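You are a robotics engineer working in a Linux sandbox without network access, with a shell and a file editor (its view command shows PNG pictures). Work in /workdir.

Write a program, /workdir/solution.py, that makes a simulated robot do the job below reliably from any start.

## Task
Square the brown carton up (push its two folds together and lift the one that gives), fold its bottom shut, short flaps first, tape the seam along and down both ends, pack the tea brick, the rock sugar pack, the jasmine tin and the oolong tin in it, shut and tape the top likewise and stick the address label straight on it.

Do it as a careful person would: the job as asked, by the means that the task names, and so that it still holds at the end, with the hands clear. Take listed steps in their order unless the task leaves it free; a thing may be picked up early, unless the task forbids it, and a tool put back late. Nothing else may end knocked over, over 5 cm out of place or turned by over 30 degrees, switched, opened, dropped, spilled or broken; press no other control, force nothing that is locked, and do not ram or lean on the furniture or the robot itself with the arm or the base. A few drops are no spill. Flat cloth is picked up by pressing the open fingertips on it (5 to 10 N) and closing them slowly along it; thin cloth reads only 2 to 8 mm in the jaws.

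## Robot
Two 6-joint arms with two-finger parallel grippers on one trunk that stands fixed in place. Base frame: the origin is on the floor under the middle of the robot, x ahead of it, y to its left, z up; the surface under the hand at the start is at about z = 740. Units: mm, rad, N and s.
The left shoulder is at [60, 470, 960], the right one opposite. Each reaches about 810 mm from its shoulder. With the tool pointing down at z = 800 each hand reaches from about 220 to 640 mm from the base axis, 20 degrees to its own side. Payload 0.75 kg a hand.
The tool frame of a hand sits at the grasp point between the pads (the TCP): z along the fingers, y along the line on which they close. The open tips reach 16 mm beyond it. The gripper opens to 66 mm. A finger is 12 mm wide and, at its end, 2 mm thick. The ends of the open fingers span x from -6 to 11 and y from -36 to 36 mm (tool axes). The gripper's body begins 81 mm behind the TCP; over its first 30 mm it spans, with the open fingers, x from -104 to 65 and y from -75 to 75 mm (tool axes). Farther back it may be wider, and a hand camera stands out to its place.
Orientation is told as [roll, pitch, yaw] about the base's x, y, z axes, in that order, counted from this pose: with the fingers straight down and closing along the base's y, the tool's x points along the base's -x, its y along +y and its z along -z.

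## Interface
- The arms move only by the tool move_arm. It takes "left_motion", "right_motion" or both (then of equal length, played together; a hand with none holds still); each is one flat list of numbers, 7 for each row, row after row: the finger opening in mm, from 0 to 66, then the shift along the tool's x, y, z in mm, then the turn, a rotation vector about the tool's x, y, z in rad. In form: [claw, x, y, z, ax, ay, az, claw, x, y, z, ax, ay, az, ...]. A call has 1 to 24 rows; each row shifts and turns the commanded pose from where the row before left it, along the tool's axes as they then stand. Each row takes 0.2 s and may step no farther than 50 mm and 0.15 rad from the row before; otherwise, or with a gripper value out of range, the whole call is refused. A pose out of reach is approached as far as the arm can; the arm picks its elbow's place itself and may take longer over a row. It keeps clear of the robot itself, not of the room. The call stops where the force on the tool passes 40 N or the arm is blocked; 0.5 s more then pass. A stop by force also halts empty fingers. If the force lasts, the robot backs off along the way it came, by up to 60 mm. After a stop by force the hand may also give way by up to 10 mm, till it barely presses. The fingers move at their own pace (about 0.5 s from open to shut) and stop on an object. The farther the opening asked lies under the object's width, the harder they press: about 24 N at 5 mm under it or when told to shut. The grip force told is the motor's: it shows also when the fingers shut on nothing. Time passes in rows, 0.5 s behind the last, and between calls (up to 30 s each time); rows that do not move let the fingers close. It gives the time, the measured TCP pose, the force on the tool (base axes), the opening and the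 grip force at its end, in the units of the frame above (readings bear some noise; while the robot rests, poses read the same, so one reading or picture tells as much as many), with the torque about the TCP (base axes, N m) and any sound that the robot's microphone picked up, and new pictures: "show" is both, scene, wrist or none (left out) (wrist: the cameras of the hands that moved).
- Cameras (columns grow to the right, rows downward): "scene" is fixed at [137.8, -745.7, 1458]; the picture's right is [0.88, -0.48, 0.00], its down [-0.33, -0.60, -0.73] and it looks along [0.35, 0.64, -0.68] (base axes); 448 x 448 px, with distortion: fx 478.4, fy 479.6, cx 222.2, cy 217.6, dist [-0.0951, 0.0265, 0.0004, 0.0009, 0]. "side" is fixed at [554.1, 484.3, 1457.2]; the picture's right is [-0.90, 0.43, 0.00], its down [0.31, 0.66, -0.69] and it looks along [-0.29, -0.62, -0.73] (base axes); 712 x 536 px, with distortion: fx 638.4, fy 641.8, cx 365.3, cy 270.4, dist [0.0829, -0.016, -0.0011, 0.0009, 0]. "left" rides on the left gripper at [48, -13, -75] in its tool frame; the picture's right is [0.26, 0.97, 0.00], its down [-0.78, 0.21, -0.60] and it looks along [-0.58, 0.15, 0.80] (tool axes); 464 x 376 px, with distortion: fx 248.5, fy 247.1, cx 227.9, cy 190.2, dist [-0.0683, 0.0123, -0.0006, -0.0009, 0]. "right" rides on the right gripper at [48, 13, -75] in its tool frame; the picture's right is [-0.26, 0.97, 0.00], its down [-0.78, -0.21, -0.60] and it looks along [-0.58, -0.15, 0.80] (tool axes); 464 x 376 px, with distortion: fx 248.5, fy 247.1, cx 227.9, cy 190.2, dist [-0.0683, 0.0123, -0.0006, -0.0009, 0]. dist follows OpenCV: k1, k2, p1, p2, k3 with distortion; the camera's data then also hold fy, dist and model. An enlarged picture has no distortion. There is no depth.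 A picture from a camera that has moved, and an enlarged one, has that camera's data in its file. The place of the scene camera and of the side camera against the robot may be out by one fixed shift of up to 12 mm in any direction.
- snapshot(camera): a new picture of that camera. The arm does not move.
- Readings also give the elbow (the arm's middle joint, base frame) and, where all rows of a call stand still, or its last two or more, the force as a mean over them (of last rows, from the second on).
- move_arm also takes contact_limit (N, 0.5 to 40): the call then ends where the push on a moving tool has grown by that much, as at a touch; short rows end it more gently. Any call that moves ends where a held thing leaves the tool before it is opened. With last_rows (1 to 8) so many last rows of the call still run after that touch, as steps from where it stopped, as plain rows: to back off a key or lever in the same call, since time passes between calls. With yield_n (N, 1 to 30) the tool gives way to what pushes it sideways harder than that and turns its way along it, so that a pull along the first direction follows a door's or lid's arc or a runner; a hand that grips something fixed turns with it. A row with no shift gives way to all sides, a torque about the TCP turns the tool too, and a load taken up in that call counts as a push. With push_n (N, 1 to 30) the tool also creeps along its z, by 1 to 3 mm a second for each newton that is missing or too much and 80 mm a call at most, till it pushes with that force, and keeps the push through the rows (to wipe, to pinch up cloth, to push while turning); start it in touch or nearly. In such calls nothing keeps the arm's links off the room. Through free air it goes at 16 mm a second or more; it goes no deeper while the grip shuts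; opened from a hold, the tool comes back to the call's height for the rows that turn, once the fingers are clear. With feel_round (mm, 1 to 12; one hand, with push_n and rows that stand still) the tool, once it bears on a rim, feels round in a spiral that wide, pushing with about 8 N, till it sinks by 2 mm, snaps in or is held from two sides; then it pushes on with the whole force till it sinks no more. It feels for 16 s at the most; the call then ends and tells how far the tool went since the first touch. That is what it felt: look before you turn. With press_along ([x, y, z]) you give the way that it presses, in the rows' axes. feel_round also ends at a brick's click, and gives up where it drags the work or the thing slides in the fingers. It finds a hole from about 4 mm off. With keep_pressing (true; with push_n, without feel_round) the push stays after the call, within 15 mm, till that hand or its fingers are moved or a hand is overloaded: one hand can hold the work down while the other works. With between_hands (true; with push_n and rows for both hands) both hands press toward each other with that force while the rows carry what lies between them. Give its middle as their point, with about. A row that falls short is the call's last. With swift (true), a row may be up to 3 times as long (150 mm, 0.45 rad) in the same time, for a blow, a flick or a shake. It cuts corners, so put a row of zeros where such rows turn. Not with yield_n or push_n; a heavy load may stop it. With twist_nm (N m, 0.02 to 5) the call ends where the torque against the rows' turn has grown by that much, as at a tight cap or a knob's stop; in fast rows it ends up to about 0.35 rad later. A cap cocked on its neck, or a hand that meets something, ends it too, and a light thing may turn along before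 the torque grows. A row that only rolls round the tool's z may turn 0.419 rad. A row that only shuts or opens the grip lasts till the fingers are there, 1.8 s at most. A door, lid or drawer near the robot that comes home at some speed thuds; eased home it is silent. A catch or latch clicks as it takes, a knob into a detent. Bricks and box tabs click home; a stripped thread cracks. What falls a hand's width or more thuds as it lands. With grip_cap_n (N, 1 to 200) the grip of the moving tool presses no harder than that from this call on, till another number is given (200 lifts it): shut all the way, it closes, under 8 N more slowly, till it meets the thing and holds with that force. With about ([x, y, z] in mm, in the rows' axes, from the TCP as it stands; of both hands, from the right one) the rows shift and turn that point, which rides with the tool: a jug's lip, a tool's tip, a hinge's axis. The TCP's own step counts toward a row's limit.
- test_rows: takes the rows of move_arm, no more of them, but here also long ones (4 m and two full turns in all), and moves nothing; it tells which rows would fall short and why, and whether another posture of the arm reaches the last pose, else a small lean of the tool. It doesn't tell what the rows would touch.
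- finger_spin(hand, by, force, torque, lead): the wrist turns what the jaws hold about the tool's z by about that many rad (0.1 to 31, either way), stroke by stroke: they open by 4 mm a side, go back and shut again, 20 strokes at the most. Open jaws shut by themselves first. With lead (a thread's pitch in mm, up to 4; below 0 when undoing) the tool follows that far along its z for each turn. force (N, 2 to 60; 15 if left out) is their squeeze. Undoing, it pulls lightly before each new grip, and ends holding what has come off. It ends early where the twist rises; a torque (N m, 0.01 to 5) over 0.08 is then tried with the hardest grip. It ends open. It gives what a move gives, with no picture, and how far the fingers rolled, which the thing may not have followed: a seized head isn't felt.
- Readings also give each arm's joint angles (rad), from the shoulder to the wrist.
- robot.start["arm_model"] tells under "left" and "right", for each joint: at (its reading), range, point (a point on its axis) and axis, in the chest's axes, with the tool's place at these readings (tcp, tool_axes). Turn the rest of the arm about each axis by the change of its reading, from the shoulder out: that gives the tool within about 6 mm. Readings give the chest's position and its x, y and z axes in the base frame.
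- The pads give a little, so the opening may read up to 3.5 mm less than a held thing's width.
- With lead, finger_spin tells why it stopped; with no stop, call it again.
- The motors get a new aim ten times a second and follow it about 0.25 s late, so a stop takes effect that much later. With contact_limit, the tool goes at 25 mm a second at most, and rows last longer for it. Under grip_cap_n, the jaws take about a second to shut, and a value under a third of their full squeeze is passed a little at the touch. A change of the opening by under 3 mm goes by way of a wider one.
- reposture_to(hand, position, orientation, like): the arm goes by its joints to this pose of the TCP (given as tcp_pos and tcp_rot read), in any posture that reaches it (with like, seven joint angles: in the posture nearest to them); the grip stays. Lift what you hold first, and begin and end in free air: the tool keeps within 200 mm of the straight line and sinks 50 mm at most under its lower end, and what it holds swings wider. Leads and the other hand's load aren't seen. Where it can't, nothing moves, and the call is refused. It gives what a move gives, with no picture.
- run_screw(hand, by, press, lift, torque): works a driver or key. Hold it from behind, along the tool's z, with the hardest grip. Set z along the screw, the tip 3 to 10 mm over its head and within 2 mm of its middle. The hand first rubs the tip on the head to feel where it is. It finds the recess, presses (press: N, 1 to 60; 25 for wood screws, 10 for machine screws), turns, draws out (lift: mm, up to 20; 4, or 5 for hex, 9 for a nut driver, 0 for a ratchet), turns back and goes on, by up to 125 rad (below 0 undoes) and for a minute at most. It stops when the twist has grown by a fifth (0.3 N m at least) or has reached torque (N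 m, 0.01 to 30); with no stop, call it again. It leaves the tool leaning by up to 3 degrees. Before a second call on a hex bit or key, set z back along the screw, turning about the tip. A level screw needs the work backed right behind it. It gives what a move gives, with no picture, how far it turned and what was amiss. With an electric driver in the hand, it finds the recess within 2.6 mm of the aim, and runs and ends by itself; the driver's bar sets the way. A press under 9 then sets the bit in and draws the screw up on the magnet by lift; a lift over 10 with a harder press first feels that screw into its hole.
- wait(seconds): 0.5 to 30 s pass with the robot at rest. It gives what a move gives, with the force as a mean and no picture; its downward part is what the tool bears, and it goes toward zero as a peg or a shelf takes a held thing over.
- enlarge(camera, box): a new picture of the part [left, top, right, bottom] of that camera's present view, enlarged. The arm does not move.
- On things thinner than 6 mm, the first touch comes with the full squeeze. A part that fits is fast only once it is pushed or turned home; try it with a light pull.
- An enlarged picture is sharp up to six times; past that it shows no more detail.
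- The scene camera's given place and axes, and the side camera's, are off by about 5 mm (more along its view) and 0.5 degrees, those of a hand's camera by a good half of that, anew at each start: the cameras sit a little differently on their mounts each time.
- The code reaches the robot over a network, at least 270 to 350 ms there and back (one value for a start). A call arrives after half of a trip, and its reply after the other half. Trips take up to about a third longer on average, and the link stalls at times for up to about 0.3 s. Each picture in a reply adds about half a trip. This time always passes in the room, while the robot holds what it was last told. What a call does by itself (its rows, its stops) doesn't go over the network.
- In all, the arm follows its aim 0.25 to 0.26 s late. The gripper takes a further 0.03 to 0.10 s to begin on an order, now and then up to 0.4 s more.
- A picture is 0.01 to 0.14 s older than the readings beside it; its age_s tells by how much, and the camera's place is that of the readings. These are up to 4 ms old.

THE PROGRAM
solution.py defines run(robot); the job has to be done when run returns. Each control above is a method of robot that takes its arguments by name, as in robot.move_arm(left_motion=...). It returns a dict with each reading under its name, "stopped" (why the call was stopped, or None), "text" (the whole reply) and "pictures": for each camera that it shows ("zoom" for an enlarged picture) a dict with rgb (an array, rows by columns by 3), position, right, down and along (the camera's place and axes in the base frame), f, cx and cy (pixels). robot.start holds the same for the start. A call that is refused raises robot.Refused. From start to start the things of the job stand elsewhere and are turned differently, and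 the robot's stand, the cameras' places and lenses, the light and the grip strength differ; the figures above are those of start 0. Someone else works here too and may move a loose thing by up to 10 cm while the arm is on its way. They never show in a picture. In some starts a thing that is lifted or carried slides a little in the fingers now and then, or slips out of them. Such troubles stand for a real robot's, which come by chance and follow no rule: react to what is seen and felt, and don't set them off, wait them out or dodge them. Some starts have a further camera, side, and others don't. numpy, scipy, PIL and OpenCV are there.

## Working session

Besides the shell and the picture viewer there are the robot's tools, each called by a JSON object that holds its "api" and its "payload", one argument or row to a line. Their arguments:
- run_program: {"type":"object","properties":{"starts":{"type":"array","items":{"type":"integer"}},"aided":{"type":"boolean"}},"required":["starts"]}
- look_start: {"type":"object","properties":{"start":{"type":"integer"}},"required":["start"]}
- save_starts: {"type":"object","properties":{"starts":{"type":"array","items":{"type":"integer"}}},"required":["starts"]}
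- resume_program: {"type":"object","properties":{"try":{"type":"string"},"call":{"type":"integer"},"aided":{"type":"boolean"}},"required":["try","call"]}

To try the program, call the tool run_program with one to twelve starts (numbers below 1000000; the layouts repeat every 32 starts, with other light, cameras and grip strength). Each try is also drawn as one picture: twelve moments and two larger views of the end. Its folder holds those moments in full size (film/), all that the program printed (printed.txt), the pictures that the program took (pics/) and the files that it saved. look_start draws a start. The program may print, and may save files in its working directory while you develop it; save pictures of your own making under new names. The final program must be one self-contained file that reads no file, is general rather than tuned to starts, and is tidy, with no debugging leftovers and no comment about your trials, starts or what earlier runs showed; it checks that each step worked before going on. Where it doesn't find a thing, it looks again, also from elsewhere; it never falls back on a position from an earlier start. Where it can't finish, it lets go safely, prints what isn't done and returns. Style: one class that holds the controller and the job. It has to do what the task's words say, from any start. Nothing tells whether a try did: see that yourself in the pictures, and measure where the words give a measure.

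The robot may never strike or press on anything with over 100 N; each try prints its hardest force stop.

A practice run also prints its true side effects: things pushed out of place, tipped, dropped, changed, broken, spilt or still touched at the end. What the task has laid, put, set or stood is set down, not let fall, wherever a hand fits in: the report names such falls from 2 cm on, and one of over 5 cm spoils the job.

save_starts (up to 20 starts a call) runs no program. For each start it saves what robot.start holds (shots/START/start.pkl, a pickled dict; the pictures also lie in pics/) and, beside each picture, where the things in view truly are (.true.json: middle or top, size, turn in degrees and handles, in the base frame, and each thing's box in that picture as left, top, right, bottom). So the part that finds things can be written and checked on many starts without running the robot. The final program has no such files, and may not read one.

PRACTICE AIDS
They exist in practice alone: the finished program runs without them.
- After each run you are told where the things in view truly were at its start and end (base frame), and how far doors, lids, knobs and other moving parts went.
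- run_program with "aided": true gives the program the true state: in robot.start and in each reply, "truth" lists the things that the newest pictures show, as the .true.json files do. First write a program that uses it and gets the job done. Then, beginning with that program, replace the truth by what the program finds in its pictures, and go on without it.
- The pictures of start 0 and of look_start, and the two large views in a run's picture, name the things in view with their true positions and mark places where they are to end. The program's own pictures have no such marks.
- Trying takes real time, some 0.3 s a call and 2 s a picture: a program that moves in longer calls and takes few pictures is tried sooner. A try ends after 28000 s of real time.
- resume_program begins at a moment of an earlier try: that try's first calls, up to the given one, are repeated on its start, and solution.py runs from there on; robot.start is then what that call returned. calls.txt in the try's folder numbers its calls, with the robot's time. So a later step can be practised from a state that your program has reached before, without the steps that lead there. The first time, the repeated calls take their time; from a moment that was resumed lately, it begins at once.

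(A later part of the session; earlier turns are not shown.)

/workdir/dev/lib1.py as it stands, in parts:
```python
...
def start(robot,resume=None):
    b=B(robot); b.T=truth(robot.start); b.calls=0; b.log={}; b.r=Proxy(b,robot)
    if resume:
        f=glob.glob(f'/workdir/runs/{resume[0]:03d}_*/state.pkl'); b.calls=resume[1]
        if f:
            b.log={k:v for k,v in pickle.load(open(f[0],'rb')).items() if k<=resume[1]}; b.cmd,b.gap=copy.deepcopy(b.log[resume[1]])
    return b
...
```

{"api": "run_program", "payload": {
  "starts": [14,0,1,2,3,22,26,31,12,16],
  "aided": true
}}

```text
start 14: the program ran to its end; ended at 726 s after 334 calls; force stops 0; side effects: parcel gun is still touched; parcel gun does not stay where it was left; picture: runs/102_start14/film.png
truly, at the start (base frame, mm): brown carton middle [420.0, -190.0, 742.0], turned -90.0 degrees; tea brick middle [423.0, -9.0, 753.0], turned -104.0 degrees; brown carton inside top [375.0, -190.0, 823.0], turned -90.0 degrees; rock sugar pack middle [457.0, 124.0, 758.0], turned -18.0 degrees; jasmine tin middle [320.0, 5.0, 760.0], turned -80.0 degrees; oolong tin middle [329.0, 166.0, 760.0], turned -129.0 degrees; address label middle [583.0, 60.0, 815.0], turned -90.0 degrees; brown carton back wall middle [420.0, -350.0, 751.0], turned to 178.0 degrees (shut 90.0, open 0.0); brown carton back top flap middle [511.0, -350.0, 751.0], turned to 0.0 degrees (shut 90.0, open 0.0); brown carton right wall middle [420.0, -380.0, 745.0], turned to 2.0 degrees (shut 90.0, open 0.0); brown carton left wall middle [420.0, -160.0, 748.0], turned to 2.0 degrees (shut 90.0, open 0.0); brown carton front top flap middle [511.0, -190.0, 742.0], turned to 0.0 degrees (shut 90.0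, open 0.0); brown carton right top flap middle [507.0, -380.0, 745.0], turned to -0.0 degrees (shut 90.0, open 0.0); brown carton back bottom flap middle [329.0, -350.0, 751.0], turned to 0.0 degrees (shut 90.0, open 0.0); brown carton left top flap middle [507.0, -160.0, 748.0], turned to 0.0 degrees (shut 90.0, open 0.0); brown carton right bottom flap middle [333.0, -380.0, 745.0], turned to -0.0 degrees (shut 90.0, open 0.0)
truly, at the end (base frame, mm): brown carton middle [448.0, -268.0, 871.0], turned -37.0 degrees; tea brick middle [423.0, -9.0, 753.0], turned -104.0 degrees; brown carton inside top [498.0, -203.0, 916.0], turned -37.0 degrees; rock sugar pack middle [457.0, 124.0, 758.0], turned -18.0 degrees; jasmine tin middle [320.0, 5.0, 760.0], turned -80.0 degrees; oolong tin middle [329.0, 166.0, 760.0], turned -129.0 degrees; address label middle [583.0, 60.0, 815.0], turned -90.0 degrees; red tape gun middle [707.0, -344.0, 1143.0], turned 96.0 degrees; brown carton right bottom flap middle [555.0, -247.0, 918.0], turned to 89.9 degrees (shut 90.0, open 0.0); brown carton right wall middle [587.0, -271.0, 871.0], turned to 89.5 degrees (shut 90.0, open 0.0); brown carton back bottom flap middle [524.0, -171.0, 922.0], turned to 90.2 degrees (shut 90.0, open 0.0); brown carton front bottom flap middle [473.0, -236.0, 922.0], turned to 90.2 degrees (shut 90.0, open 0.0); brown carton left bottom flap middle [441.0, -161.0, 918.0], turned to 89.9 degrees (shut 90.0, open 0.0); brown carton left wall middle [409.0, -136.0, 871.0], turned to 89.5 degrees (shut 90.0, open 0.0); carton leaflet middle [814.0, -300.0, 873.0], turned -90.0 degrees; brown carton back wall middle [548.0, -139.0, 871.0], turned to 90.5 degrees (shut 90.0, open 0.0)
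truly, parts that move: brown carton back wall turns from 90 (shut) to 0 (open) degrees: 178 at the start, 45 to 178 on the way, 90.5 at the end; brown carton back top flap turns from 90 (shut) to 0 (open) degrees: 0 at the start, -1.9 to 2.2 on the way, -1.2 at the end; brown carton right wall turns from 90 (shut) to 0 (open) degrees: 2 at the start, 2 to 135 on the way, 89.5 at the end; brown carton left wall turns from 90 (shut) to 0 (open) degrees: 2 at the start, 2 to 135 on the way, 89.5 at the end; brown carton front top flap turns from 90 (shut) to 0 (open) degrees: 0 at the start, 0 to 8.2 on the way, 1 at the end; brown carton right top flap turns from 90 (shut) to 0 (open) degrees: -0 at the start, -0 to -0 on the way, 0 at the end; brown carton back bottom flap turns from 90 (shut) to 0 (open) degrees: 0 at the start, -2 to 90.3 on the way, 90.2 at the end; brown carton left top flap turns from 90 (shut) to 0 (open) degrees: 0 at the start, 0 to 0 on the way, 0 at the end
211 Once more, as the tape broke off.
302 Once more, as a pose is out of the left arm's reach.
309 Once more, as a pose is out of the left arm's reach.
316 Once more, as a pose is out of the left arm's reach.
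323 Once more, as a pose is out of the left arm's reach.
330 !! step 5 taping the bottom: a pose is out of the left arm's reach ['attempt', 'tape_once', 'press_flaps', 'travel']

start 0: the program ran to its end; ended at 1493 s after 742 calls; force stops 0; side effects: none; picture: runs/102_start0/film.png
truly, at the start (base frame, mm): brown carton middle [422.0, -176.0, 742.0], turned -91.0 degrees; tea brick middle [397.0, 25.0, 753.0], turned 63.0 degrees; brown carton inside top [377.0, -176.0, 823.0], turned -91.0 degrees; rock sugar pack middle [461.0, 146.0, 758.0], turned 86.0 degrees; jasmine tin middle [231.0, 30.0, 760.0], turned -58.0 degrees; oolong tin middle [325.0, 137.0, 760.0], turned 112.0 degrees; address label middle [556.0, 89.0, 815.0], turned -112.0 degrees; brown carton left bottom flap middle [335.0, -145.0, 748.0], turned to 0.0 degrees (shut 90.0, open 0.0); brown carton front bottom flap middle [330.0, -175.0, 742.0], turned to 0.0 degrees (shut 90.0, open 0.0); brown carton left wall middle [422.0, -146.0, 748.0], turned to 2.0 degrees (shut 90.0, open 0.0); brown carton back bottom flap middle [328.0, -335.0, 751.0], turned to 0.0 degrees (shut 90.0, open 0.0); brown carton back wall middle [420.0, -336.0, 751.0], turned to 178.0 degrees (shut 90.0, open 0.0); brown carton left top flap middle [509.0, -147.0, 748.0], turned to 0.0 degrees (shut 90.0, open 0.0); brown carton front top flap middle [513.0, -177.0, 742.0], turned to 0.0 degrees (shut 90.0, open 0.0); brown carton right bottom flap middle [332.0, -365.0, 745.0], turned to -0.0 degrees (shut 90.0, open 0.0); brown carton right wall middle [419.0, -366.0, 745.0], turned to 2.0 degrees (shut 90.0, open 0.0)
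truly, at the end (base frame, mm): brown carton middle [466.0, -177.0, 792.0], turned -70.0 degrees; address label middle [428.0, -189.0, 845.0], turned -159.0 degrees; brown carton right top flap middle [414.0, -272.0, 839.0], turned to 89.9 degrees (shut 90.0, open 0.0); brown carton back top flap middle [351.0, -220.0, 843.0], turned to 90.0 degrees (shut 90.0, open 0.0); brown carton back wall middle [312.0, -234.0, 792.0], turned to 90.1 degrees (shut 90.0, open 0.0); brown carton right wall middle [428.0, -310.0, 792.0], turned to 89.9 degrees (shut 90.0, open 0.0); brown carton front top flap middle [428.0, -191.0, 843.0], turned to 90.2 degrees (shut 90.0, open 0.0); brown carton left top flap middle [364.0, -138.0, 839.0], turned to 89.9 degrees (shut 90.0, open 0.0); brown carton left wall middle [350.0, -100.0, 792.0], turned to 89.8 degrees (shut 90.0, open 0.0); red tape gun middle [409.0, -622.0, 769.0], turned 20.0 degrees; label feeder middle [587.0, 77.0, 777.0], turned -112.0 degrees
truly, parts that move: brown carton left bottom flap turns from 90 (shut) to 0 (open) degrees: 0 at the start, 0 to 111.1 on the way, 89.7 at the end; brown carton front bottom flap turns from 90 (shut) to 0 (open) degrees: 0 at the start, -1.7 to 90.3 on the way, 90 at the end; brown carton left wall turns from 90 (shut) to 0 (open) degrees: 2 at the start, 2 to 135 on the way, 89.8 at the end; brown carton back bottom flap turns from 90 (shut) to 0 (open) degrees: 0 at the start, -2.2 to 90.3 on the way, 90 at the end; brown carton back wall turns from 90 (shut) to 0 (open) degrees: 178 at the start, 45 to 178 on the way, 90.1 at the end; brown carton left top flap turns from 90 (shut) to 0 (open) degrees: 0 at the start, 0 to 112.6 on the way, 89.9 at the end; brown carton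 front top flap turns from 90 (shut) to 0 (open) degrees: 0 at the start, -2.2 to 90.3 on the way, 90.2 at the end; brown carton right bottom flap turns from 90 (shut) to 0 (open) degrees: -0 at the start, -0 to 107.4 on the way, 89.7 at the end
398 Once more, as the rock sugar pack has been moved.
407 Once more, as the rock sugar pack has been moved.
621 Once more, as the tape broke off.
done 742 calls, cpu 70

start 1: the program ran to its end; ended at 524 s after 221 calls; force stops 0; side effects: none; picture: runs/102_start1/film.png
truly, at the start (base frame, mm): brown carton middle [474.0, -174.0, 742.0], turned -78.0 degrees; tea brick middle [422.0, 230.0, 753.0], turned -153.0 degrees; brown carton inside top [431.0, -184.0, 823.0], turned -78.0 degrees; rock sugar pack middle [436.0, 127.0, 758.0], turned 81.0 degrees; jasmine tin middle [324.0, 6.0, 760.0], turned 132.0 degrees; oolong tin middle [342.0, 131.0, 760.0], turned -93.0 degrees; address label middle [539.0, 207.0, 815.0], turned -60.0 degrees; label feeder middle [568.0, 223.0, 777.0], turned -60.0 degrees; brown carton left bottom flap middle [382.0, -163.0, 748.0], turned to 0.0 degrees (shut 90.0, open 0.0); brown carton front bottom flap middle [385.0, -194.0, 742.0], turned to 0.0 degrees (shut 90.0, open 0.0); brown carton left wall middle [468.0, -145.0, 748.0], turned to 2.0 degrees (shut 90.0, open 0.0); brown carton back bottom flap middle [418.0, -350.0, 751.0], turned to 0.0 degrees (shut 90.0, open 0.0); brown carton back wall middle [508.0, -331.0, 751.0], turned to 178.0 degrees (shut 90.0, open 0.0); brown carton right bottom flap middle [429.0, -378.0, 745.0], turned to -0.0 degrees (shut 90.0, open 0.0); brown carton left top flap middle [553.0, -127.0, 748.0], turned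 to 0.0 degrees (shut 90.0, open 0.0); brown carton front top flap middle [563.0, -155.0, 742.0], turned to 0.0 degrees (shut 90.0, open 0.0)
truly, at the end (base frame, mm): brown carton middle [326.0, -194.0, 871.0], turned -70.0 degrees; tea brick middle [422.0, 230.0, 753.0], turned -153.0 degrees; brown carton inside top [403.0, -166.0, 916.0], turned -70.0 degrees; rock sugar pack middle [436.0, 127.0, 758.0], turned 81.0 degrees; jasmine tin middle [325.0, 13.0, 760.0], turned 134.0 degrees; oolong tin middle [342.0, 131.0, 760.0], turned -93.0 degrees; address label middle [539.0, 207.0, 815.0], turned -60.0 degrees; red tape gun middle [478.0, -471.0, 789.0], turned 112.0 degrees; brown carton right wall middle [441.0, -271.0, 871.0], turned to 89.9 degrees (shut 90.0, open 0.0); brown carton right top flap middle [441.0, -272.0, 784.0], turned to 0.0 degrees (shut 90.0, open 0.0); brown carton right bottom flap middle [427.0, -233.0, 920.0], turned to 87.3 degrees (shut 90.0, open 0.0); brown carton left bottom flap middle [379.0, -100.0, 920.0], turned to 87.3 degrees (shut 90.0, open 0.0); brown carton left wall middle [365.0, -61.0, 871.0], turned to 89.9 degrees (shut 90.0, open 0.0); brown carton front top flap middle [327.0, -194.0, 780.0], turned to 1.4 degrees (shut 90.0, open 0.0); brown carton back wall middle [480.0, -138.0, 871.0], turned to 90.1 degrees (shut 90.0, open 0.0); brown carton front bottom flap middle [356.0, -183.0, 947.0], turned to 52.4 degrees (shut 90.0, open 0.0)
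truly, parts that move: brown carton left bottom flap turns from 90 (shut) to 0 (open) degrees: 0 at the start, 0 to 118.2 on the way, 87.3 at the end; brown carton front bottom flap turns from 90 (shut) to 0 (open) degrees: 0 at the start, 0 to 90.3 on the way, 52.4 at the end; brown carton left wall turns from 90 (shut) to 0 (open) degrees: 2 at the start, 2 to 135 on the way, 89.9 at the end; brown carton back bottom flap turns from 90 (shut) to 0 (open) degrees: 0 at the start, -1.2 to 90.3 on the way, 52.3 at the end; brown carton back wall turns from 90 (shut) to 0 (open) degrees: 178 at the start, 45 to 178 on the way, 90.1 at the end; brown carton right bottom flap turns from 90 (shut) to 0 (open) degrees: -0 at the start, -0 to 106.1 on the way, 87.3 at the end; brown carton left top flap turns from 90 (shut) to 0 (open) degrees: 0 at the start, 0 to 0 on the way, 0 at the end; brown carton front top flap turns from 90 (shut) to 0 (open) degrees: 0 at the start, 0 to 3.3 on the way, 1.4 at the end
175 Once more, as the arm stopped: right hand out of reach, approached as far as the arm can: row 4 (row 4: the arm can't take that pose from this posture; short by 8.0 mm and 0.035 rad).
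179 Once more, as the arm stopped: right hand out of reach, approached as far as the arm can: row 1 (row 1: the arm can't take that pose from this posture; short by 15.0 mm and 0.07 rad).
191 Once more, as the arm stopped: stopped in row 11 (right hand): the held thing left the tool; the commanded pose is now the measured one.
206 Once more, as the tape gun has been moved.
217 !! step 5 taping the bottom: the tape gun has been moved ['attempt', 'tape_once', 'take_gun']

start 2: the program ran to its end; ended at 537 s after 229 calls; force stops 0; side effects: parcel back bottom is still touched; parcel gun is still touched; picture: runs/102_start2/film.png
truly, at the start (base frame, mm): brown carton middle [461.0, -188.0, 742.0], turned -103.0 degrees; tea brick middle [478.0, 72.0, 753.0], turned 84.0 degrees; brown carton inside top [418.0, -179.0, 823.0], turned -103.0 degrees; rock sugar pack middle [521.0, 254.0, 758.0], turned 140.0 degrees; jasmine tin middle [300.0, 67.0, 760.0], turned 56.0 degrees; oolong tin middle [357.0, 168.0, 760.0], turned -128.0 degrees; address label middle [647.0, 147.0, 815.0], turned -103.0 degrees; brown carton left bottom flap middle [382.0, -140.0, 748.0], turned to 0.0 degrees (shut 90.0, open 0.0); brown carton front bottom flap middle [372.0, -168.0, 742.0], turned to 0.0 degrees (shut 90.0, open 0.0); brown carton back bottom flap middle [337.0, -324.0, 751.0], turned to 0.0 degrees (shut 90.0, open 0.0); brown carton left wall middle [468.0, -159.0, 748.0], turned to 2.0 degrees (shut 90.0, open 0.0); brown carton right bottom flap middle [334.0, -355.0, 745.0], turned to -0.0 degrees (shut 90.0, open 0.0); brown carton back wall middle [426.0, -344.0, 751.0], turned to 178.0 degrees (shut 90.0, open 0.0); brown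 carton right wall middle [420.0, -374.0, 745.0], turned to 2.0 degrees (shut 90.0, open 0.0); brown carton left top flap middle [553.0, -178.0, 748.0], turned to 0.0 degrees (shut 90.0, open 0.0); brown carton front top flap middle [550.0, -208.0, 742.0], turned to 0.0 degrees (shut 90.0, open 0.0)
truly, at the end (base frame, mm): brown carton middle [330.0, -203.0, 871.0], turned -68.0 degrees; tea brick middle [478.0, 72.0, 753.0], turned 84.0 degrees; brown carton inside top [405.0, -172.0, 916.0], turned -68.0 degrees; rock sugar pack middle [521.0, 254.0, 758.0], turned 140.0 degrees; jasmine tin middle [300.0, 67.0, 760.0], turned 56.0 degrees; oolong tin middle [357.0, 168.0, 760.0], turned -128.0 degrees; address label middle [647.0, 147.0, 815.0], turned -103.0 degrees; red tape gun middle [500.0, -411.0, 1136.0], turned 86.0 degrees; brown carton left bottom flap middle [379.0, -107.0, 920.0], turned to 87.6 degrees (shut 90.0, open 0.0); brown carton front bottom flap middle [359.0, -191.0, 947.0], turned to 52.4 degrees (shut 90.0, open 0.0); brown carton back bottom flap middle [451.0, -155.0, 947.0], turned to 53.1 degrees (shut 90.0, open 0.0); brown carton left wall middle [364.0, -69.0, 871.0], turned to 89.5 degrees (shut 90.0, open 0.0); brown carton back wall middle [482.0, -143.0, 871.0], turned to 90.5 degrees (shut 90.0, open 0.0); brown carton right bottom flap middle [433.0, -239.0, 920.0], turned to 87.7 degrees (shut 90.0, open 0.0); brown carton left top flap middle [364.0, -69.0, 784.0], turned to 0.0 degrees (shut 90.0, open 0.0); brown carton right wall middle [448.0, -276.0, 871.0], turned to 89.5 degrees (shut 90.0, open 0.0)
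truly, parts that move: brown carton left bottom flap turns from 90 (shut) to 0 (open) degrees: 0 at the start, 0 to 114.9 on the way, 87.6 at the end; brown carton front bottom flap turns from 90 (shut) to 0 (open) degrees: 0 at the start, -1.7 to 90.3 on the way, 52.4 at the end; brown carton back bottom flap turns from 90 (shut) to 0 (open) degrees: 0 at the start, -3.9 to 90.3 on the way, 53.1 at the end; brown carton left wall turns from 90 (shut) to 0 (open) degrees: 2 at the start, 2 to 135 on the way, 89.5 at the end; brown carton right bottom flap turns from 90 (shut) to 0 (open) degrees: -0 at the start, -0 to 107.1 on the way, 87.7 at the end; brown carton back wall turns from 90 (shut) to 0 (open) degrees: 178 at the start, 45 to 178 on the way, 90.5 at the end; brown carton right wall turns from 90 (shut) to 0 (open) degrees: 2 at the start, 2 to 135 on the way, 89.5 at the end; brown carton left top flap turns from 90 (shut) to 0 (open) degrees: 0 at the start, 0 to 0 on the way, 0 at the end
166 Once more, as the arm stopped: right hand out of reach, approached as far as the arm can: row 4 (row 4: the arm can't take that pose from this posture; short by 18.0 mm and 0.087 rad).
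170 Once more, as the right hand is held up.
202 Once more, as the left hand is held up.
215 Once more, as the right hand is held up.
225 !! step 5 taping the bottom: the left hand is held up ['attempt', 'tape_once', 'press_flaps', 'settle']

start 3: the program ran to its end; ended at 489 s after 185 calls; force stops 0; side effects: none; picture: runs/102_start3/film.png
truly, at the start (base frame, mm): brown carton middle [470.0, -90.0, 742.0], turned -90.0 degrees; tea brick middle [472.0, 83.0, 753.0], turned -73.0 degrees; brown carton inside top [425.0, -90.0, 823.0], turned -90.0 degrees; rock sugar pack middle [514.0, 300.0, 758.0], turned 166.0 degrees; jasmine tin middle [347.0, 98.0, 760.0], turned -3.0 degrees; oolong tin middle [474.0, 212.0, 760.0], turned 18.0 degrees; address label middle [652.0, 158.0, 815.0], turned -117.0 degrees; brown carton left bottom flap middle [383.0, -60.0, 748.0], turned to 0.0 degrees (shut 90.0, open 0.0); brown carton front bottom flap middle [379.0, -90.0, 742.0], turned to 0.0 degrees (shut 90.0, open 0.0); brown carton left wall middle [470.0, -60.0, 748.0], turned to 2.0 degrees (shut 90.0, open 0.0); brown carton back bottom flap middle [379.0, -250.0, 751.0], turned to 0.0 degrees (shut 90.0, open 0.0); brown carton right bottom flap middle [383.0, -280.0, 745.0], turned to -0.0 degrees (shut 90.0, open 0.0); brown carton back wall middle [470.0, -250.0, 751.0], turned to 178.0 degrees (shut 90.0, open 0.0); brown carton right wall middle [470.0, -280.0, 745.0], turned to 2.0 degrees (shut 90.0, open 0.0); brown carton left top flap middle [557.0, -60.0, 748.0], turned to 0.0 degrees (shut 90.0, open 0.0); brown carton front top flap middle [561.0, -90.0, 742.0], turned to 0.0 degrees (shut 90.0, open 0.0)
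truly, at the end (base frame, mm): brown carton middle [405.0, -132.0, 742.0], turned -76.0 degrees; tea brick middle [472.0, 83.0, 753.0], turned -73.0 degrees; brown carton inside top [361.0, -142.0, 823.0], turned -76.0 degrees; rock sugar pack middle [514.0, 300.0, 758.0], turned 166.0 degrees; jasmine tin middle [347.0, 98.0, 760.0], turned -3.0 degrees; oolong tin middle [474.0, 212.0, 760.0], turned 18.0 degrees; address label middle [652.0, 158.0, 815.0], turned -117.0 degrees; brown carton back bottom flap middle [353.0, -308.0, 751.0], turned to 0.0 degrees (shut 90.0, open 0.0); brown carton right bottom flap middle [364.0, -337.0, 745.0], turned to 0.1 degrees (shut 90.0, open 0.0); brown carton back wall middle [442.0, -287.0, 751.0], turned to 178.0 degrees (shut 90.0, open 0.0); brown carton right wall middle [449.0, -316.0, 745.0], turned to 2.0 degrees (shut 90.0, open 0.0); brown carton front bottom flap middle [316.0, -153.0, 742.0], turned to 0.1 degrees (shut 90.0, open 0.0); red tape gun middle [551.0, -447.0, 769.0], turned 31.0 degrees; brown carton left bottom flap middle [313.0, -123.0, 748.0], turned to 0.2 degrees (shut 90.0, open 0.0); brown carton back top flap middle [531.0, -266.0, 751.0], turned to 0.0 degrees (shut 90.0, open 0.0); brown carton left wall middle [398.0, -102.0, 748.0], turned to 2.0 degrees (shut 90.0, open 0.0)
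truly, parts that move: brown carton left bottom flap turns from 90 (shut) to 0 (open) degrees: 0 at the start, 0 to 0.4 on the way, 0.2 at the end; brown carton front bottom flap turns from 90 (shut) to 0 (open) degrees: 0 at the start, 0 to 0.1 on the way, 0.1 at the end; brown carton left wall turns from 90 (shut) to 0 (open) degrees: 2 at the start, 2 to 2 on the way, 2 at the end; brown carton back bottom flap turns from 90 (shut) to 0 (open) degrees: 0 at the start, 0 to 0 on the way, 0 at the end; brown carton right bottom flap turns from 90 (shut) to 0 (open) degrees: -0 at the start, -0 to 0.1 on the way, 0.1 at the end; brown carton back wall turns from 90 (shut) to 0 (open) degrees: 178 at the start, 178 to 178 on the way, 178 at the end; brown carton right wall turns from 90 (shut) to 0 (open) degrees: 2 at the start, 2 to 2 on the way, 2 at the end; brown carton left top flap turns from 90 (shut) to 0 (open) degrees: 0 at the start, -0.1 to 0 on the way, -0.1 at the end
36 Once more, as the left camera cannot be brought to bear.
163 Once more, as the carton does not look as it should.
169 Once more, as the carton does not look as it should.
175 Once more, as the carton does not look as it should.
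181 !! step 3 standing it bottom up: the carton does not look as it should ['attempt', 'stand_up', 'see_carton']

start 22: the program ran to its end; ended at 505 s after 224 calls; force stops 0; side effects: parcel gun is still touched; picture: runs/102_start22/film.png
truly, at the start (base frame, mm): tea brick middle [380.0, 277.0, 753.0], turned -147.0 degrees; brown carton inside top [322.0, -234.0, 823.0], turned -9.0 degrees; rock sugar pack middle [387.0, 172.0, 758.0], turned 82.0 degrees; jasmine tin middle [384.0, 66.0, 760.0], turned 44.0 degrees; oolong tin middle [537.0, 33.0, 760.0], turned -167.0 degrees; address label middle [514.0, 261.0, 815.0], turned -89.0 degrees; brown carton left wall middle [299.0, -185.0, 748.0], turned to 2.0 degrees (shut 90.0, open 0.0); brown carton left top flap middle [313.0, -99.0, 748.0], turned to 0.0 degrees (shut 90.0, open 0.0); brown carton front top flap middle [344.0, -100.0, 742.0], turned to 0.0 degrees (shut 90.0, open 0.0); brown carton left bottom flap middle [285.0, -272.0, 748.0], turned to 0.0 degrees (shut 90.0, open 0.0); brown carton front bottom flap middle [315.0, -280.0, 742.0], turned to 0.0 degrees (shut 90.0, open 0.0); label feeder middle [547.0, 262.0, 777.0], turned -89.0 degrees; brown carton back wall middle [487.0, -216.0, 751.0], turned to 178.0 degrees (shut 90.0, open 0.0); brown carton back top flap middle [502.0, -126.0, 751.0], turned to 0.0 degrees (shut 90.0, open 0.0); brown carton back bottom flap middle [472.0, -306.0, 751.0], turned to 0.0 degrees (shut 90.0, open 0.0); brown carton right wall middle [517.0, -221.0, 745.0], turned to 2.0 degrees (shut 90.0, open 0.0)
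truly, at the end (base frame, mm): brown carton middle [325.0, -197.0, 871.0], turned -71.0 degrees; tea brick middle [380.0, 277.0, 753.0], turned -147.0 degrees; brown carton inside top [403.0, -171.0, 916.0], turned -71.0 degrees; rock sugar pack middle [387.0, 172.0, 758.0], turned 82.0 degrees; jasmine tin middle [384.0, 66.0, 760.0], turned 44.0 degrees; oolong tin middle [537.0, 33.0, 760.0], turned -167.0 degrees; address label middle [514.0, 261.0, 815.0], turned -89.0 degrees; red tape gun middle [364.0, -34.0, 1160.0], turned -52.0 degrees; brown carton left bottom flap middle [380.0, -101.0, 918.0], turned to 89.7 degrees (shut 90.0, open 0.0); brown carton back bottom flap middle [440.0, -152.0, 922.0], turned to 90.0 degrees (shut 90.0, open 0.0); brown carton left wall middle [366.0, -63.0, 871.0], turned to 92.0 degrees (shut 90.0, open 0.0); brown carton front bottom flap middle [364.0, -184.0, 922.0], turned to 90.0 degrees (shut 90.0, open 0.0); brown carton right bottom flap middle [423.0, -236.0, 918.0], turned to 89.7 degrees (shut 90.0, open 0.0); brown carton back wall middle [478.0, -139.0, 871.0], turned to 88.0 degrees (shut 90.0, open 0.0); brown carton left top flap middle [366.0, -63.0, 784.0], turned to 0.1 degrees (shut 90.0, open 0.0); label feeder middle [547.0, 262.0, 777.0], turned -89.0 degrees
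truly, parts that move: brown carton left wall turns from 90 (shut) to 0 (open) degrees: 2 at the start, 2 to 135 on the way, 92 at the end; brown carton left top flap turns from 90 (shut) to 0 (open) degrees: 0 at the start, 0 to 0.4 on the way, 0.1 at the end; brown carton front top flap turns from 90 (shut) to 0 (open) degrees: 0 at the start, -0.5 to 5.3 on the way, 1.5 at the end; brown carton left bottom flap turns from 90 (shut) to 0 (open) degrees: 0 at the start, 0 to 111.1 on the way, 89.7 at the end; brown carton front bottom flap turns from 90 (shut) to 0 (open) degrees: 0 at the start, 0 to 90.3 on the way, 90 at the end; brown carton back wall turns from 90 (shut) to 0 (open) degrees: 178 at the start, 45 to 178 on the way, 88 at the end; brown carton back top flap turns from 90 (shut) to 0 (open) degrees: 0 at the start, -1.1 to 2.9 on the way, 1.5 at the end; brown carton back bottom flap turns from 90 (shut) to 0 (open) degrees: 0 at the start, -3.5 to 90.3 on the way, 90 at the end
208 Once more, as the tape broke off.
210 Once more, as the tape gun is not in the hand.
213 Once more, as the tape gun is not in the hand.
215 Once more, as the tape gun is not in the hand.
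217 Once more, as the tape gun is not in the hand.
220 !! step 5 taping the bottom: the tape gun is not in the hand ['attempt', 'tape_once', 'hang_gun', 'see_gun_in_hand']

start 26: the program ran to its end; ended at 478 s after 137 calls; force stops 0; side effects: none; picture: runs/102_start26/film.png
truly, at the start (base frame, mm): brown carton middle [478.0, -203.0, 742.0], turned -76.0 degrees; tea brick middle [399.0, -20.0, 753.0], turned 44.0 degrees; brown carton inside top [434.0, -214.0, 823.0], turned -76.0 degrees; rock sugar pack middle [400.0, 83.0, 758.0], turned 89.0 degrees; jasmine tin middle [294.0, 65.0, 760.0], turned -40.0 degrees; oolong tin middle [301.0, 167.0, 760.0], turned 73.0 degrees; address label middle [523.0, 42.0, 815.0], turned -56.0 degrees; brown carton left bottom flap middle [386.0, -194.0, 748.0], turned to 0.0 degrees (shut 90.0, open 0.0); brown carton front bottom flap middle [389.0, -224.0, 742.0], turned to 0.0 degrees (shut 90.0, open 0.0); brown carton left wall middle [471.0, -174.0, 748.0], turned to 2.0 degrees (shut 90.0, open 0.0); brown carton back bottom flap middle [426.0, -380.0, 751.0], turned to 0.0 degrees (shut 90.0, open 0.0); brown carton back wall middle [515.0, -359.0, 751.0], turned to 178.0 degrees (shut 90.0, open 0.0); label feeder middle [550.0, 60.0, 777.0], turned -56.0 degrees; brown carton right bottom flap middle [437.0, -408.0, 745.0], turned to -0.0 degrees (shut 90.0, open 0.0); brown carton left top flap middle [556.0, -153.0, 748.0], turned to 0.0 degrees (shut 90.0, open 0.0); brown carton front top flap middle [567.0, -182.0, 742.0], turned to 0.0 degrees (shut 90.0, open 0.0)
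truly, at the end (base frame, mm): brown carton middle [478.0, -203.0, 742.0], turned -76.0 degrees; tea brick middle [399.0, -20.0, 753.0], turned 44.0 degrees; brown carton inside top [434.0, -214.0, 823.0], turned -76.0 degrees; rock sugar pack middle [400.0, 83.0, 758.0], turned 89.0 degrees; jasmine tin middle [294.0, 65.0, 760.0], turned -40.0 degrees; oolong tin middle [301.0, 167.0, 760.0], turned 73.0 degrees; address label middle [523.0, 42.0, 815.0], turned -56.0 degrees; label feeder middle [550.0, 60.0, 777.0], turned -56.0 degrees; brown carton back bottom flap middle [426.0, -380.0, 751.0], turned to 0.0 degrees (shut 90.0, open 0.0); brown carton right bottom flap middle [437.0, -408.0, 745.0], turned to -0.0 degrees (shut 90.0, open 0.0); brown carton front bottom flap middle [389.0, -224.0, 742.0], turned to 0.0 degrees (shut 90.0, open 0.0); brown carton back wall middle [515.0, -359.0, 751.0], turned to 178.0 degrees (shut 90.0, open 0.0); brown carton left bottom flap middle [386.0, -194.0, 748.0], turned to 0.0 degrees (shut 90.0, open 0.0); brown carton right wall middle [522.0, -388.0, 745.0], turned to 2.0 degrees (shut 90.0, open 0.0); red tape gun middle [448.0, -615.0, 769.0], turned 4.0 degrees
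truly, parts that move: brown carton left bottom flap turns from 90 (shut) to 0 (open) degrees: 0 at the start, 0 to 0 on the way, 0 at the end; brown carton front bottom flap turns from 90 (shut) to 0 (open) degrees: 0 at the start, 0 to 0 on the way, 0 at the end; brown carton left wall turns from 90 (shut) to 0 (open) degrees: 2 at the start, 2 to 2 on the way, 2 at the end; brown carton back bottom flap turns from 90 (shut) to 0 (open) degrees: 0 at the start, 0 to 0 on the way, 0 at the end; brown carton back wall turns from 90 (shut) to 0 (open) degrees: 178 at the start, 178 to 178 on the way, 178 at the end; brown carton right bottom flap turns from 90 (shut) to 0 (open) degrees: -0 at the start, -0 to -0 on the way, -0 at the end; brown carton left top flap turns from 90 (shut) to 0 (open) degrees: 0 at the start, 0 to 0 on the way, 0 at the end; brown carton front top flap turns from 90 (shut) to 0 (open) degrees: 0 at the start, 0 to 0 on the way, 0 at the end
32 Once more, as the left camera cannot be brought to bear.
67 Once more, as the left camera cannot be brought to bear.
100 Once more, as the left camera cannot be brought to bear.
133 !! step 0 finding the things: the left camera cannot be brought to bear ['attempt', 'survey', 'seek', 'look_at']

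start 31: the program ran to its end; ended at 1321 s after 630 calls; force stops 0; side effects: none; picture: runs/102_start31/film.png
truly, at the start (base frame, mm): brown carton middle [397.0, -85.0, 742.0], turned -62.0 degrees; tea brick middle [373.0, 152.0, 753.0], turned -99.0 degrees; brown carton inside top [358.0, -106.0, 823.0], turned -62.0 degrees; rock sugar pack middle [497.0, 162.0, 758.0], turned -101.0 degrees; jasmine tin middle [252.0, 99.0, 760.0], turned 135.0 degrees; oolong tin middle [350.0, 276.0, 760.0], turned 19.0 degrees; address label middle [617.0, 237.0, 815.0], turned -69.0 degrees; brown carton left bottom flap middle [306.0, -99.0, 748.0], turned to 0.0 degrees (shut 90.0, open 0.0); brown carton front bottom flap middle [317.0, -127.0, 742.0], turned to 0.0 degrees (shut 90.0, open 0.0); brown carton left wall middle [383.0, -58.0, 748.0], turned to 2.0 degrees (shut 90.0, open 0.0); brown carton back bottom flap middle [391.0, -269.0, 751.0], turned to 0.0 degrees (shut 90.0, open 0.0); brown carton back wall middle [472.0, -226.0, 751.0], turned to 178.0 degrees (shut 90.0, open 0.0); brown carton left top flap middle [461.0, -18.0, 748.0], turned to 0.0 degrees (shut 90.0, open 0.0); brown carton front top flap middle [478.0, -42.0, 742.0], turned to 0.0 degrees (shut 90.0, open 0.0); brown carton right bottom flap middle [408.0, -294.0, 745.0], turned to -0.0 degrees (shut 90.0, open 0.0); brown carton back top flap middle [553.0, -184.0, 751.0], turned to 0.0 degrees (shut 90.0, open 0.0)
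truly, at the end (base frame, mm): brown carton middle [471.0, -162.0, 792.0], turned -69.0 degrees; address label middle [617.0, 237.0, 815.0], turned -69.0 degrees; red tape gun middle [469.0, -525.0, 789.0], turned 94.0 degrees; brown carton right top flap middle [421.0, -258.0, 839.0], turned to 90.0 degrees (shut 90.0, open 0.0); brown carton right wall middle [436.0, -296.0, 792.0], turned to 89.9 degrees (shut 90.0, open 0.0); brown carton back top flap middle [356.0, -207.0, 843.0], turned to 90.1 degrees (shut 90.0, open 0.0); brown carton front top flap middle [433.0, -177.0, 843.0], turned to 90.3 degrees (shut 90.0, open 0.0); brown carton back wall middle [319.0, -222.0, 792.0], turned to 90.1 degrees (shut 90.0, open 0.0); brown carton left top flap middle [369.0, -125.0, 839.0], turned to 90.0 degrees (shut 90.0, open 0.0); brown carton left wall middle [354.0, -88.0, 792.0], turned to 89.9 degrees (shut 90.0, open 0.0)
truly, parts that move: brown carton left bottom flap turns from 90 (shut) to 0 (open) degrees: 0 at the start, 0 to 119.1 on the way, 89.7 at the end; brown carton front bottom flap turns from 90 (shut) to 0 (open) degrees: 0 at the start, -2.5 to 90.3 on the way, 90 at the end; brown carton left wall turns from 90 (shut) to 0 (open) degrees: 2 at the start, 2 to 135 on the way, 89.9 at the end; brown carton back bottom flap turns from 90 (shut) to 0 (open) degrees: 0 at the start, -3.5 to 90.3 on the way, 90 at the end; brown carton back wall turns from 90 (shut) to 0 (open) degrees: 178 at the start, 45 to 178 on the way, 90.1 at the end; brown carton left top flap turns from 90 (shut) to 0 (open) degrees: 0 at the start, 0 to 123.6 on the way, 90 at the end; brown carton front top flap turns from 90 (shut) to 0 (open) degrees: 0 at the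 start, -2.6 to 90.3 on the way, 90.3 at the end; brown carton right bottom flap turns from 90 (shut) to 0 (open) degrees: -0 at the start, -0 to 105.1 on the way, 89.7 at the end
579 Once more, as the tape broke off.
590 Once more, as the arm stopped: stopped in row 8 (right hand): the held thing left the tool; the commanded pose is now the measured one.
607 Once more, as the tape gun has been moved.
614 Once more, as the right camera cannot be brought to bear.
620 Once more, as the right camera cannot be brought to bear.
626 !! step 10 taping the top: the right camera cannot be brought to bear ['attempt', 'tape_once', 'take_gun', 'see', 'seek', 'look_at']

start 12: the program ran to its end; ended at 1472 s after 700 calls; force stops 0; side effects: none; picture: runs/102_start12/film.png
truly, at the start (base frame, mm): brown carton middle [387.0, -114.0, 742.0], turned -71.0 degrees; tea brick middle [432.0, 69.0, 753.0], turned 177.0 degrees; brown carton inside top [345.0, -128.0, 823.0], turned -71.0 degrees; rock sugar pack middle [352.0, 241.0, 758.0], turned 18.0 degrees; jasmine tin middle [289.0, 132.0, 760.0], turned -162.0 degrees; oolong tin middle [451.0, 263.0, 760.0], turned 90.0 degrees; address label middle [528.0, 228.0, 815.0], turned -85.0 degrees; brown carton left bottom flap middle [295.0, -114.0, 748.0], turned to 0.0 degrees (shut 90.0, open 0.0); brown carton front bottom flap middle [301.0, -144.0, 742.0], turned to 0.0 degrees (shut 90.0, open 0.0); brown carton left wall middle [377.0, -85.0, 748.0], turned to 2.0 degrees (shut 90.0, open 0.0); brown carton left top flap middle [460.0, -56.0, 748.0], turned to 0.0 degrees (shut 90.0, open 0.0); brown carton back bottom flap middle [354.0, -295.0, 751.0], turned to 0.0 degrees (shut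 90.0, open 0.0); brown carton front top flap middle [473.0, -83.0, 742.0], turned to 0.0 degrees (shut 90.0, open 0.0); brown carton back wall middle [440.0, -264.0, 751.0], turned to 178.0 degrees (shut 90.0, open 0.0); brown carton right bottom flap middle [367.0, -322.0, 745.0], turned to -0.0 degrees (shut 90.0, open 0.0); brown carton right wall middle [450.0, -293.0, 745.0], turned to 2.0 degrees (shut 90.0, open 0.0)
truly, at the end (base frame, mm): brown carton middle [480.0, -171.0, 792.0], turned -70.0 degrees; address label middle [445.0, -184.0, 845.0], turned -159.0 degrees; brown carton back top flap middle [364.0, -213.0, 843.0], turned to 90.0 degrees (shut 90.0, open 0.0); brown carton right top flap middle [427.0, -265.0, 839.0], turned to 89.9 degrees (shut 90.0, open 0.0); brown carton back wall middle [326.0, -226.0, 792.0], turned to 90.1 degrees (shut 90.0, open 0.0); brown carton right wall middle [441.0, -304.0, 792.0], turned to 89.9 degrees (shut 90.0, open 0.0); brown carton front top flap middle [442.0, -185.0, 843.0], turned to 90.2 degrees (shut 90.0, open 0.0); brown carton left top flap middle [379.0, -132.0, 839.0], turned to 89.9 degrees (shut 90.0, open 0.0); brown carton left wall middle [365.0, -93.0, 792.0], turned to 89.9 degrees (shut 90.0, open 0.0); label feeder middle [561.0, 231.0, 777.0], turned -85.0 degrees; red tape gun middle [527.0, -507.0, 769.0], turned 34.0 degrees; brown carton front bottom flap middle [442.0, -185.0, 742.0], turned to 90.0 degrees (shut 90.0, open 0.0)
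truly, parts that move: brown carton left bottom flap turns from 90 (shut) to 0 (open) degrees: 0 at the start, 0 to 119.6 on the way, 89.7 at the end; brown carton front bottom flap turns from 90 (shut) to 0 (open) degrees: 0 at the start, 0 to 90.3 on the way, 90 at the end; brown carton left wall turns from 90 (shut) to 0 (open) degrees: 2 at the start, 2 to 135 on the way, 89.9 at the end; brown carton left top flap turns from 90 (shut) to 0 (open) degrees: 0 at the start, 0 to 116.4 on the way, 89.9 at the end; brown carton back bottom flap turns from 90 (shut) to 0 (open) degrees: 0 at the start, -4.3 to 90.3 on the way, 90 at the end; brown carton front top flap turns from 90 (shut) to 0 (open) degrees: 0 at the start, -2.8 to 90.3 on the way, 90.2 at the end; brown carton back wall turns from 90 (shut) to 0 (open) degrees: 178 at the start, 45 to 178 on the way, 90.1 at the end; brown carton right bottom flap turns from 90 (shut) to 0 (open) degrees: -0 at the start, -0 to 103.6 on the way, 89.7 at the end
569 Once more, as the arm stopped: stopped in row 24 (right hand): the held thing left the tool; the commanded pose is now the measured one.
done 700 calls, cpu 69

start 16: the program ran to its end; ended at 687 s after 316 calls; force stops 1, the hardest at 40 N; side effects: parcel gun is still touched; parcel gun does not stay where it was left; picture: runs/102_start16/film.png
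truly, at the start (base frame, mm): brown carton middle [421.0, -119.0, 742.0], turned -72.0 degrees; tea brick middle [494.0, 77.0, 753.0], turned 1.0 degrees; brown carton inside top [378.0, -133.0, 823.0], turned -72.0 degrees; rock sugar pack middle [440.0, 230.0, 758.0], turned -89.0 degrees; jasmine tin middle [387.0, 59.0, 760.0], turned 147.0 degrees; oolong tin middle [320.0, 281.0, 760.0], turned -87.0 degrees; address label middle [644.0, 178.0, 815.0], turned -69.0 degrees; brown carton left bottom flap middle [328.0, -117.0, 748.0], turned to 0.0 degrees (shut 90.0, open 0.0); brown carton left wall middle [411.0, -90.0, 748.0], turned to 2.0 degrees (shut 90.0, open 0.0); brown carton front bottom flap middle [334.0, -147.0, 742.0], turned to 0.0 degrees (shut 90.0, open 0.0); brown carton left top flap middle [495.0, -64.0, 748.0], turned to 0.0 degrees (shut 90.0, open 0.0); brown carton front top flap middle [508.0, -91.0, 742.0], turned to 0.0 degrees (shut 90.0, open 0.0); brown carton back bottom flap middle [382.0, -299.0, 751.0], turned to 0.0 degrees (shut 90.0, open 0.0); brown carton back wall middle [469.0, -271.0, 751.0], turned to 178.0 degrees (shut 90.0, open 0.0); brown carton right bottom flap middle [395.0, -327.0, 745.0], turned to -0.0 degrees (shut 90.0, open 0.0); brown carton right wall middle [478.0, -300.0, 745.0], turned to 2.0 degrees (shut 90.0, open 0.0)
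truly, at the end (base frame, mm): brown carton middle [436.0, -235.0, 871.0], turned -32.0 degrees; tea brick middle [494.0, 77.0, 753.0], turned 1.0 degrees; brown carton inside top [479.0, -165.0, 916.0], turned -32.0 degrees; rock sugar pack middle [440.0, 230.0, 758.0], turned -89.0 degrees; jasmine tin middle [380.0, 150.0, 760.0], turned 147.0 degrees; oolong tin middle [320.0, 281.0, 760.0], turned -87.0 degrees; address label middle [644.0, 178.0, 815.0], turned -69.0 degrees; brown carton left bottom flap middle [418.0, -128.0, 918.0], turned to 90.0 degrees (shut 90.0, open 0.0); red tape gun middle [695.0, -294.0, 1148.0], turned 116.0 degrees; brown carton back bottom flap middle [501.0, -130.0, 922.0], turned to 90.2 degrees (shut 90.0, open 0.0); brown carton front bottom flap middle [457.0, -200.0, 922.0], turned to 90.2 degrees (shut 90.0, open 0.0); brown carton left wall middle [384.0, -106.0, 871.0], turned to 89.8 degrees (shut 90.0, open 0.0); brown carton back wall middle [522.0, -96.0, 871.0], turned to 90.2 degrees (shut 90.0, open 0.0); brown carton right bottom flap middle [539.0, -203.0, 918.0], turned to 90.0 degrees (shut 90.0, open 0.0); brown carton left top flap middle [384.0, -106.0, 784.0], turned to 0.0 degrees (shut 90.0, open 0.0); brown carton right wall middle [574.0, -224.0, 871.0], turned to 89.8 degrees (shut 90.0, open 0.0)
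truly, parts that move: brown carton left bottom flap turns from 90 (shut) to 0 (open) degrees: 0 at the start, 0 to 115.3 on the way, 90 at the end; brown carton left wall turns from 90 (shut) to 0 (open) degrees: 2 at the start, 2 to 135 on the way, 89.8 at the end; brown carton front bottom flap turns from 90 (shut) to 0 (open) degrees: 0 at the start, -0.2 to 90.3 on the way, 90.2 at the end; brown carton left top flap turns from 90 (shut) to 0 (open) degrees: 0 at the start, 0 to 0 on the way, 0 at the end; brown carton front top flap turns from 90 (shut) to 0 (open) degrees: 0 at the start, 0 to 6.7 on the way, 1.2 at the end; brown carton back bottom flap turns from 90 (shut) to 0 (open) degrees: 0 at the start, -2.3 to 90.3 on the way, 90.2 at the end; brown carton back wall turns from 90 (shut) to 0 (open) degrees: 178 at the start, 45 to 178 on the way, 90.2 at the end; brown carton right bottom flap turns from 90 (shut) to 0 (open) degrees: -0 at the start, -0 to 103.4 on the way, 90 at the end
252 Once more, as the tape broke off.
266 Once more, as the arm stopped: stopped in row 1 (right hand): the force on the tool passed its limit at 40 N (the readings are from after the stop); the commanded pose is now the measured one.
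281 Once more, as a pose is out of the right arm's reach.
290 Once more, as the left hand is held up.
303 Once more, as a pose is out of the right arm's reach.
312 !! step 5 taping the bottom: the left hand is held up ['attempt', 'tape_once', 'press_flaps', 'settle']
```

```bash
cd /workdir; awk 'NR%8==1' tmp/load.log | cut -d' ' -f1,2,7,8 | tr '\n' ';'; echo; for d in runs/102*; do echo $d $(stat -c %y $d/solution.py | cut -c12-19) $(stat -c %y $d/log.txt | cut -c12-19); done
for s in 14 0 1 2 22 31 12 16; do echo "== $s: $(grep seat runs/102_start$s/log.txt | awk '{gsub(/[][]/,""); printf "%s:(%d,%d,%d,%d)%.1f ",$1,$3,$4,$5,$6,$7; g=$9} END{print "grip",g}')"; done
```

```text
19:55:23 1.22 385 1;19:58:03 0.31 1475 21;20:00:44 1.80 1992 21;20:03:24 0.43 1766 21;20:06:04 0.51 1625 17;20:08:44 0.19 1155 11;20:11:25 0.24 1112 9;20:14:05 0.28 905 7;20:16:45 0.19 919 7;20:19:26 0.17 941 7;20:22:06 0.09 940 7;20:24:47 0.10 757 5;20:27:27 0.10 405 1;
runs/102_start0 19:57:02 20:26:36
runs/102_start1 19:57:01 20:07:03
runs/102_start12 19:57:07 20:25:44
runs/102_start14 19:56:31 20:12:20
runs/102_start16 19:56:32 20:10:45
runs/102_start2 19:57:29 20:07:41
runs/102_start22 19:56:30 20:07:12
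runs/102_start26 19:56:32 20:05:14
runs/102_start3 19:57:05 20:05:14
runs/102_start31 19:57:36 20:23:01
== 14: 160:(-3,2,0,0)0.9 165:(-2,2,-5,0)0.9 213:(0,1,-4,2)0.9 214:(0,1,-4,2)0.9 255:(0,0,-4,3)0.9 259:(1,4,-2,1)0.8 293:(-1,0,1,0)0.9 298:(0,1,-5,0)0.8 304:(0,0,-4,0)0.9 305:(0,0,-5,0)0.9 311:(0,0,-5,0)0.9 312:(-1,0,-5,0)0.9 318:(0,0,-4,0)0.9 319:(0,0,-4,0)0.9 325:(0,1,-5,0)0.9 326:(0,0,-4,0)0.9 grip 20.4
== 0: 203:(0,-1,0,-1)0.8 208:(0,-1,-3,0)0.9 249:(4,-1,-1,1)0.8 253:(3,0,-3,1)0.8 580:(1,0,0,0)0.8 585:(2,1,-5,-1)0.9 623:(6,1,-5,0)0.9 624:(6,0,-3,1)0.8 665:(7,0,-1,0)0.8 669:(5,2,-4,1)0.8 grip 24.2
== 1: 171:(3,-5,0,0)0.9 177:(4,-6,0,0)0.8 178:(4,-6,0,0)0.8 181:(4,-7,0,0)0.8 182:(4,-6,0,0)0.8 grip 32.8
== 2: 162:(-2,6,-1,0)0.8 168:(-1,7,0,0)0.9 169:(-1,6,0,0)0.9 172:(0,6,3,0)0.7 173:(0,6,3,0)0.7 192:(-2,5,-1,-2)0.8 197:(-1,5,-1,-1)0.8 204:(0,6,-1,-1)0.8 205:(0,6,-1,-1)0.8 219:(0,5,-1,-1)0.8 220:(0,6,-2,-1)0.8 grip 33.2
== 22: 168:(5,-7,3,4)0.9 173:(3,-5,1,1)0.9 210:(0,0,-14,0)0.3 212:(5,-4,6,2)0.8 213:(14,0,0,0)0.2 215:(0,0,-14,0)0.3 217:(0,0,-14,0)0.3 219:(5,-4,6,2)0.8 220:(0,12,0,0)0.3 grip 31.9
== 31: 178:(0,-2,1,0)0.8 183:(-2,2,0,-1)0.8 221:(3,0,3,1)0.8 225:(6,1,-3,0)0.8 535:(0,-4,2,1)0.8 540:(0,0,0,-1)0.9 581:(2,-1,0,1)0.9 582:(2,-1,0,1)0.9 grip 33.2
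== 12: 201:(-1,2,0,0)0.9 206:(-2,4,-1,-1)0.9 242:(0,3,0,0)0.9 246:(-2,3,-2,0)0.8 568:(-1,0,0,0)0.8 581:(0,1,0,0)0.8 586:(-1,4,-2,-1)0.9 621:(0,3,0,0)0.9 625:(0,3,1,0)0.8 grip 33.0
== 16: 206:(-1,0,0,0)0.8 211:(-1,0,0,-1)0.9 254:(9,0,1,0)0.8 255:(9,-1,2,1)0.8 270:(10,1,-2,0)0.8 271:(10,2,-2,0)0.8 284:(10,2,-2,0)0.9 285:(10,2,-2,0)0.9 292:(10,2,-2,0)0.9 293:(10,2,-2,0)0.9 306:(10,1,-1,0)0.9 307:(10,1,-2,0)0.9 grip 32.9
```

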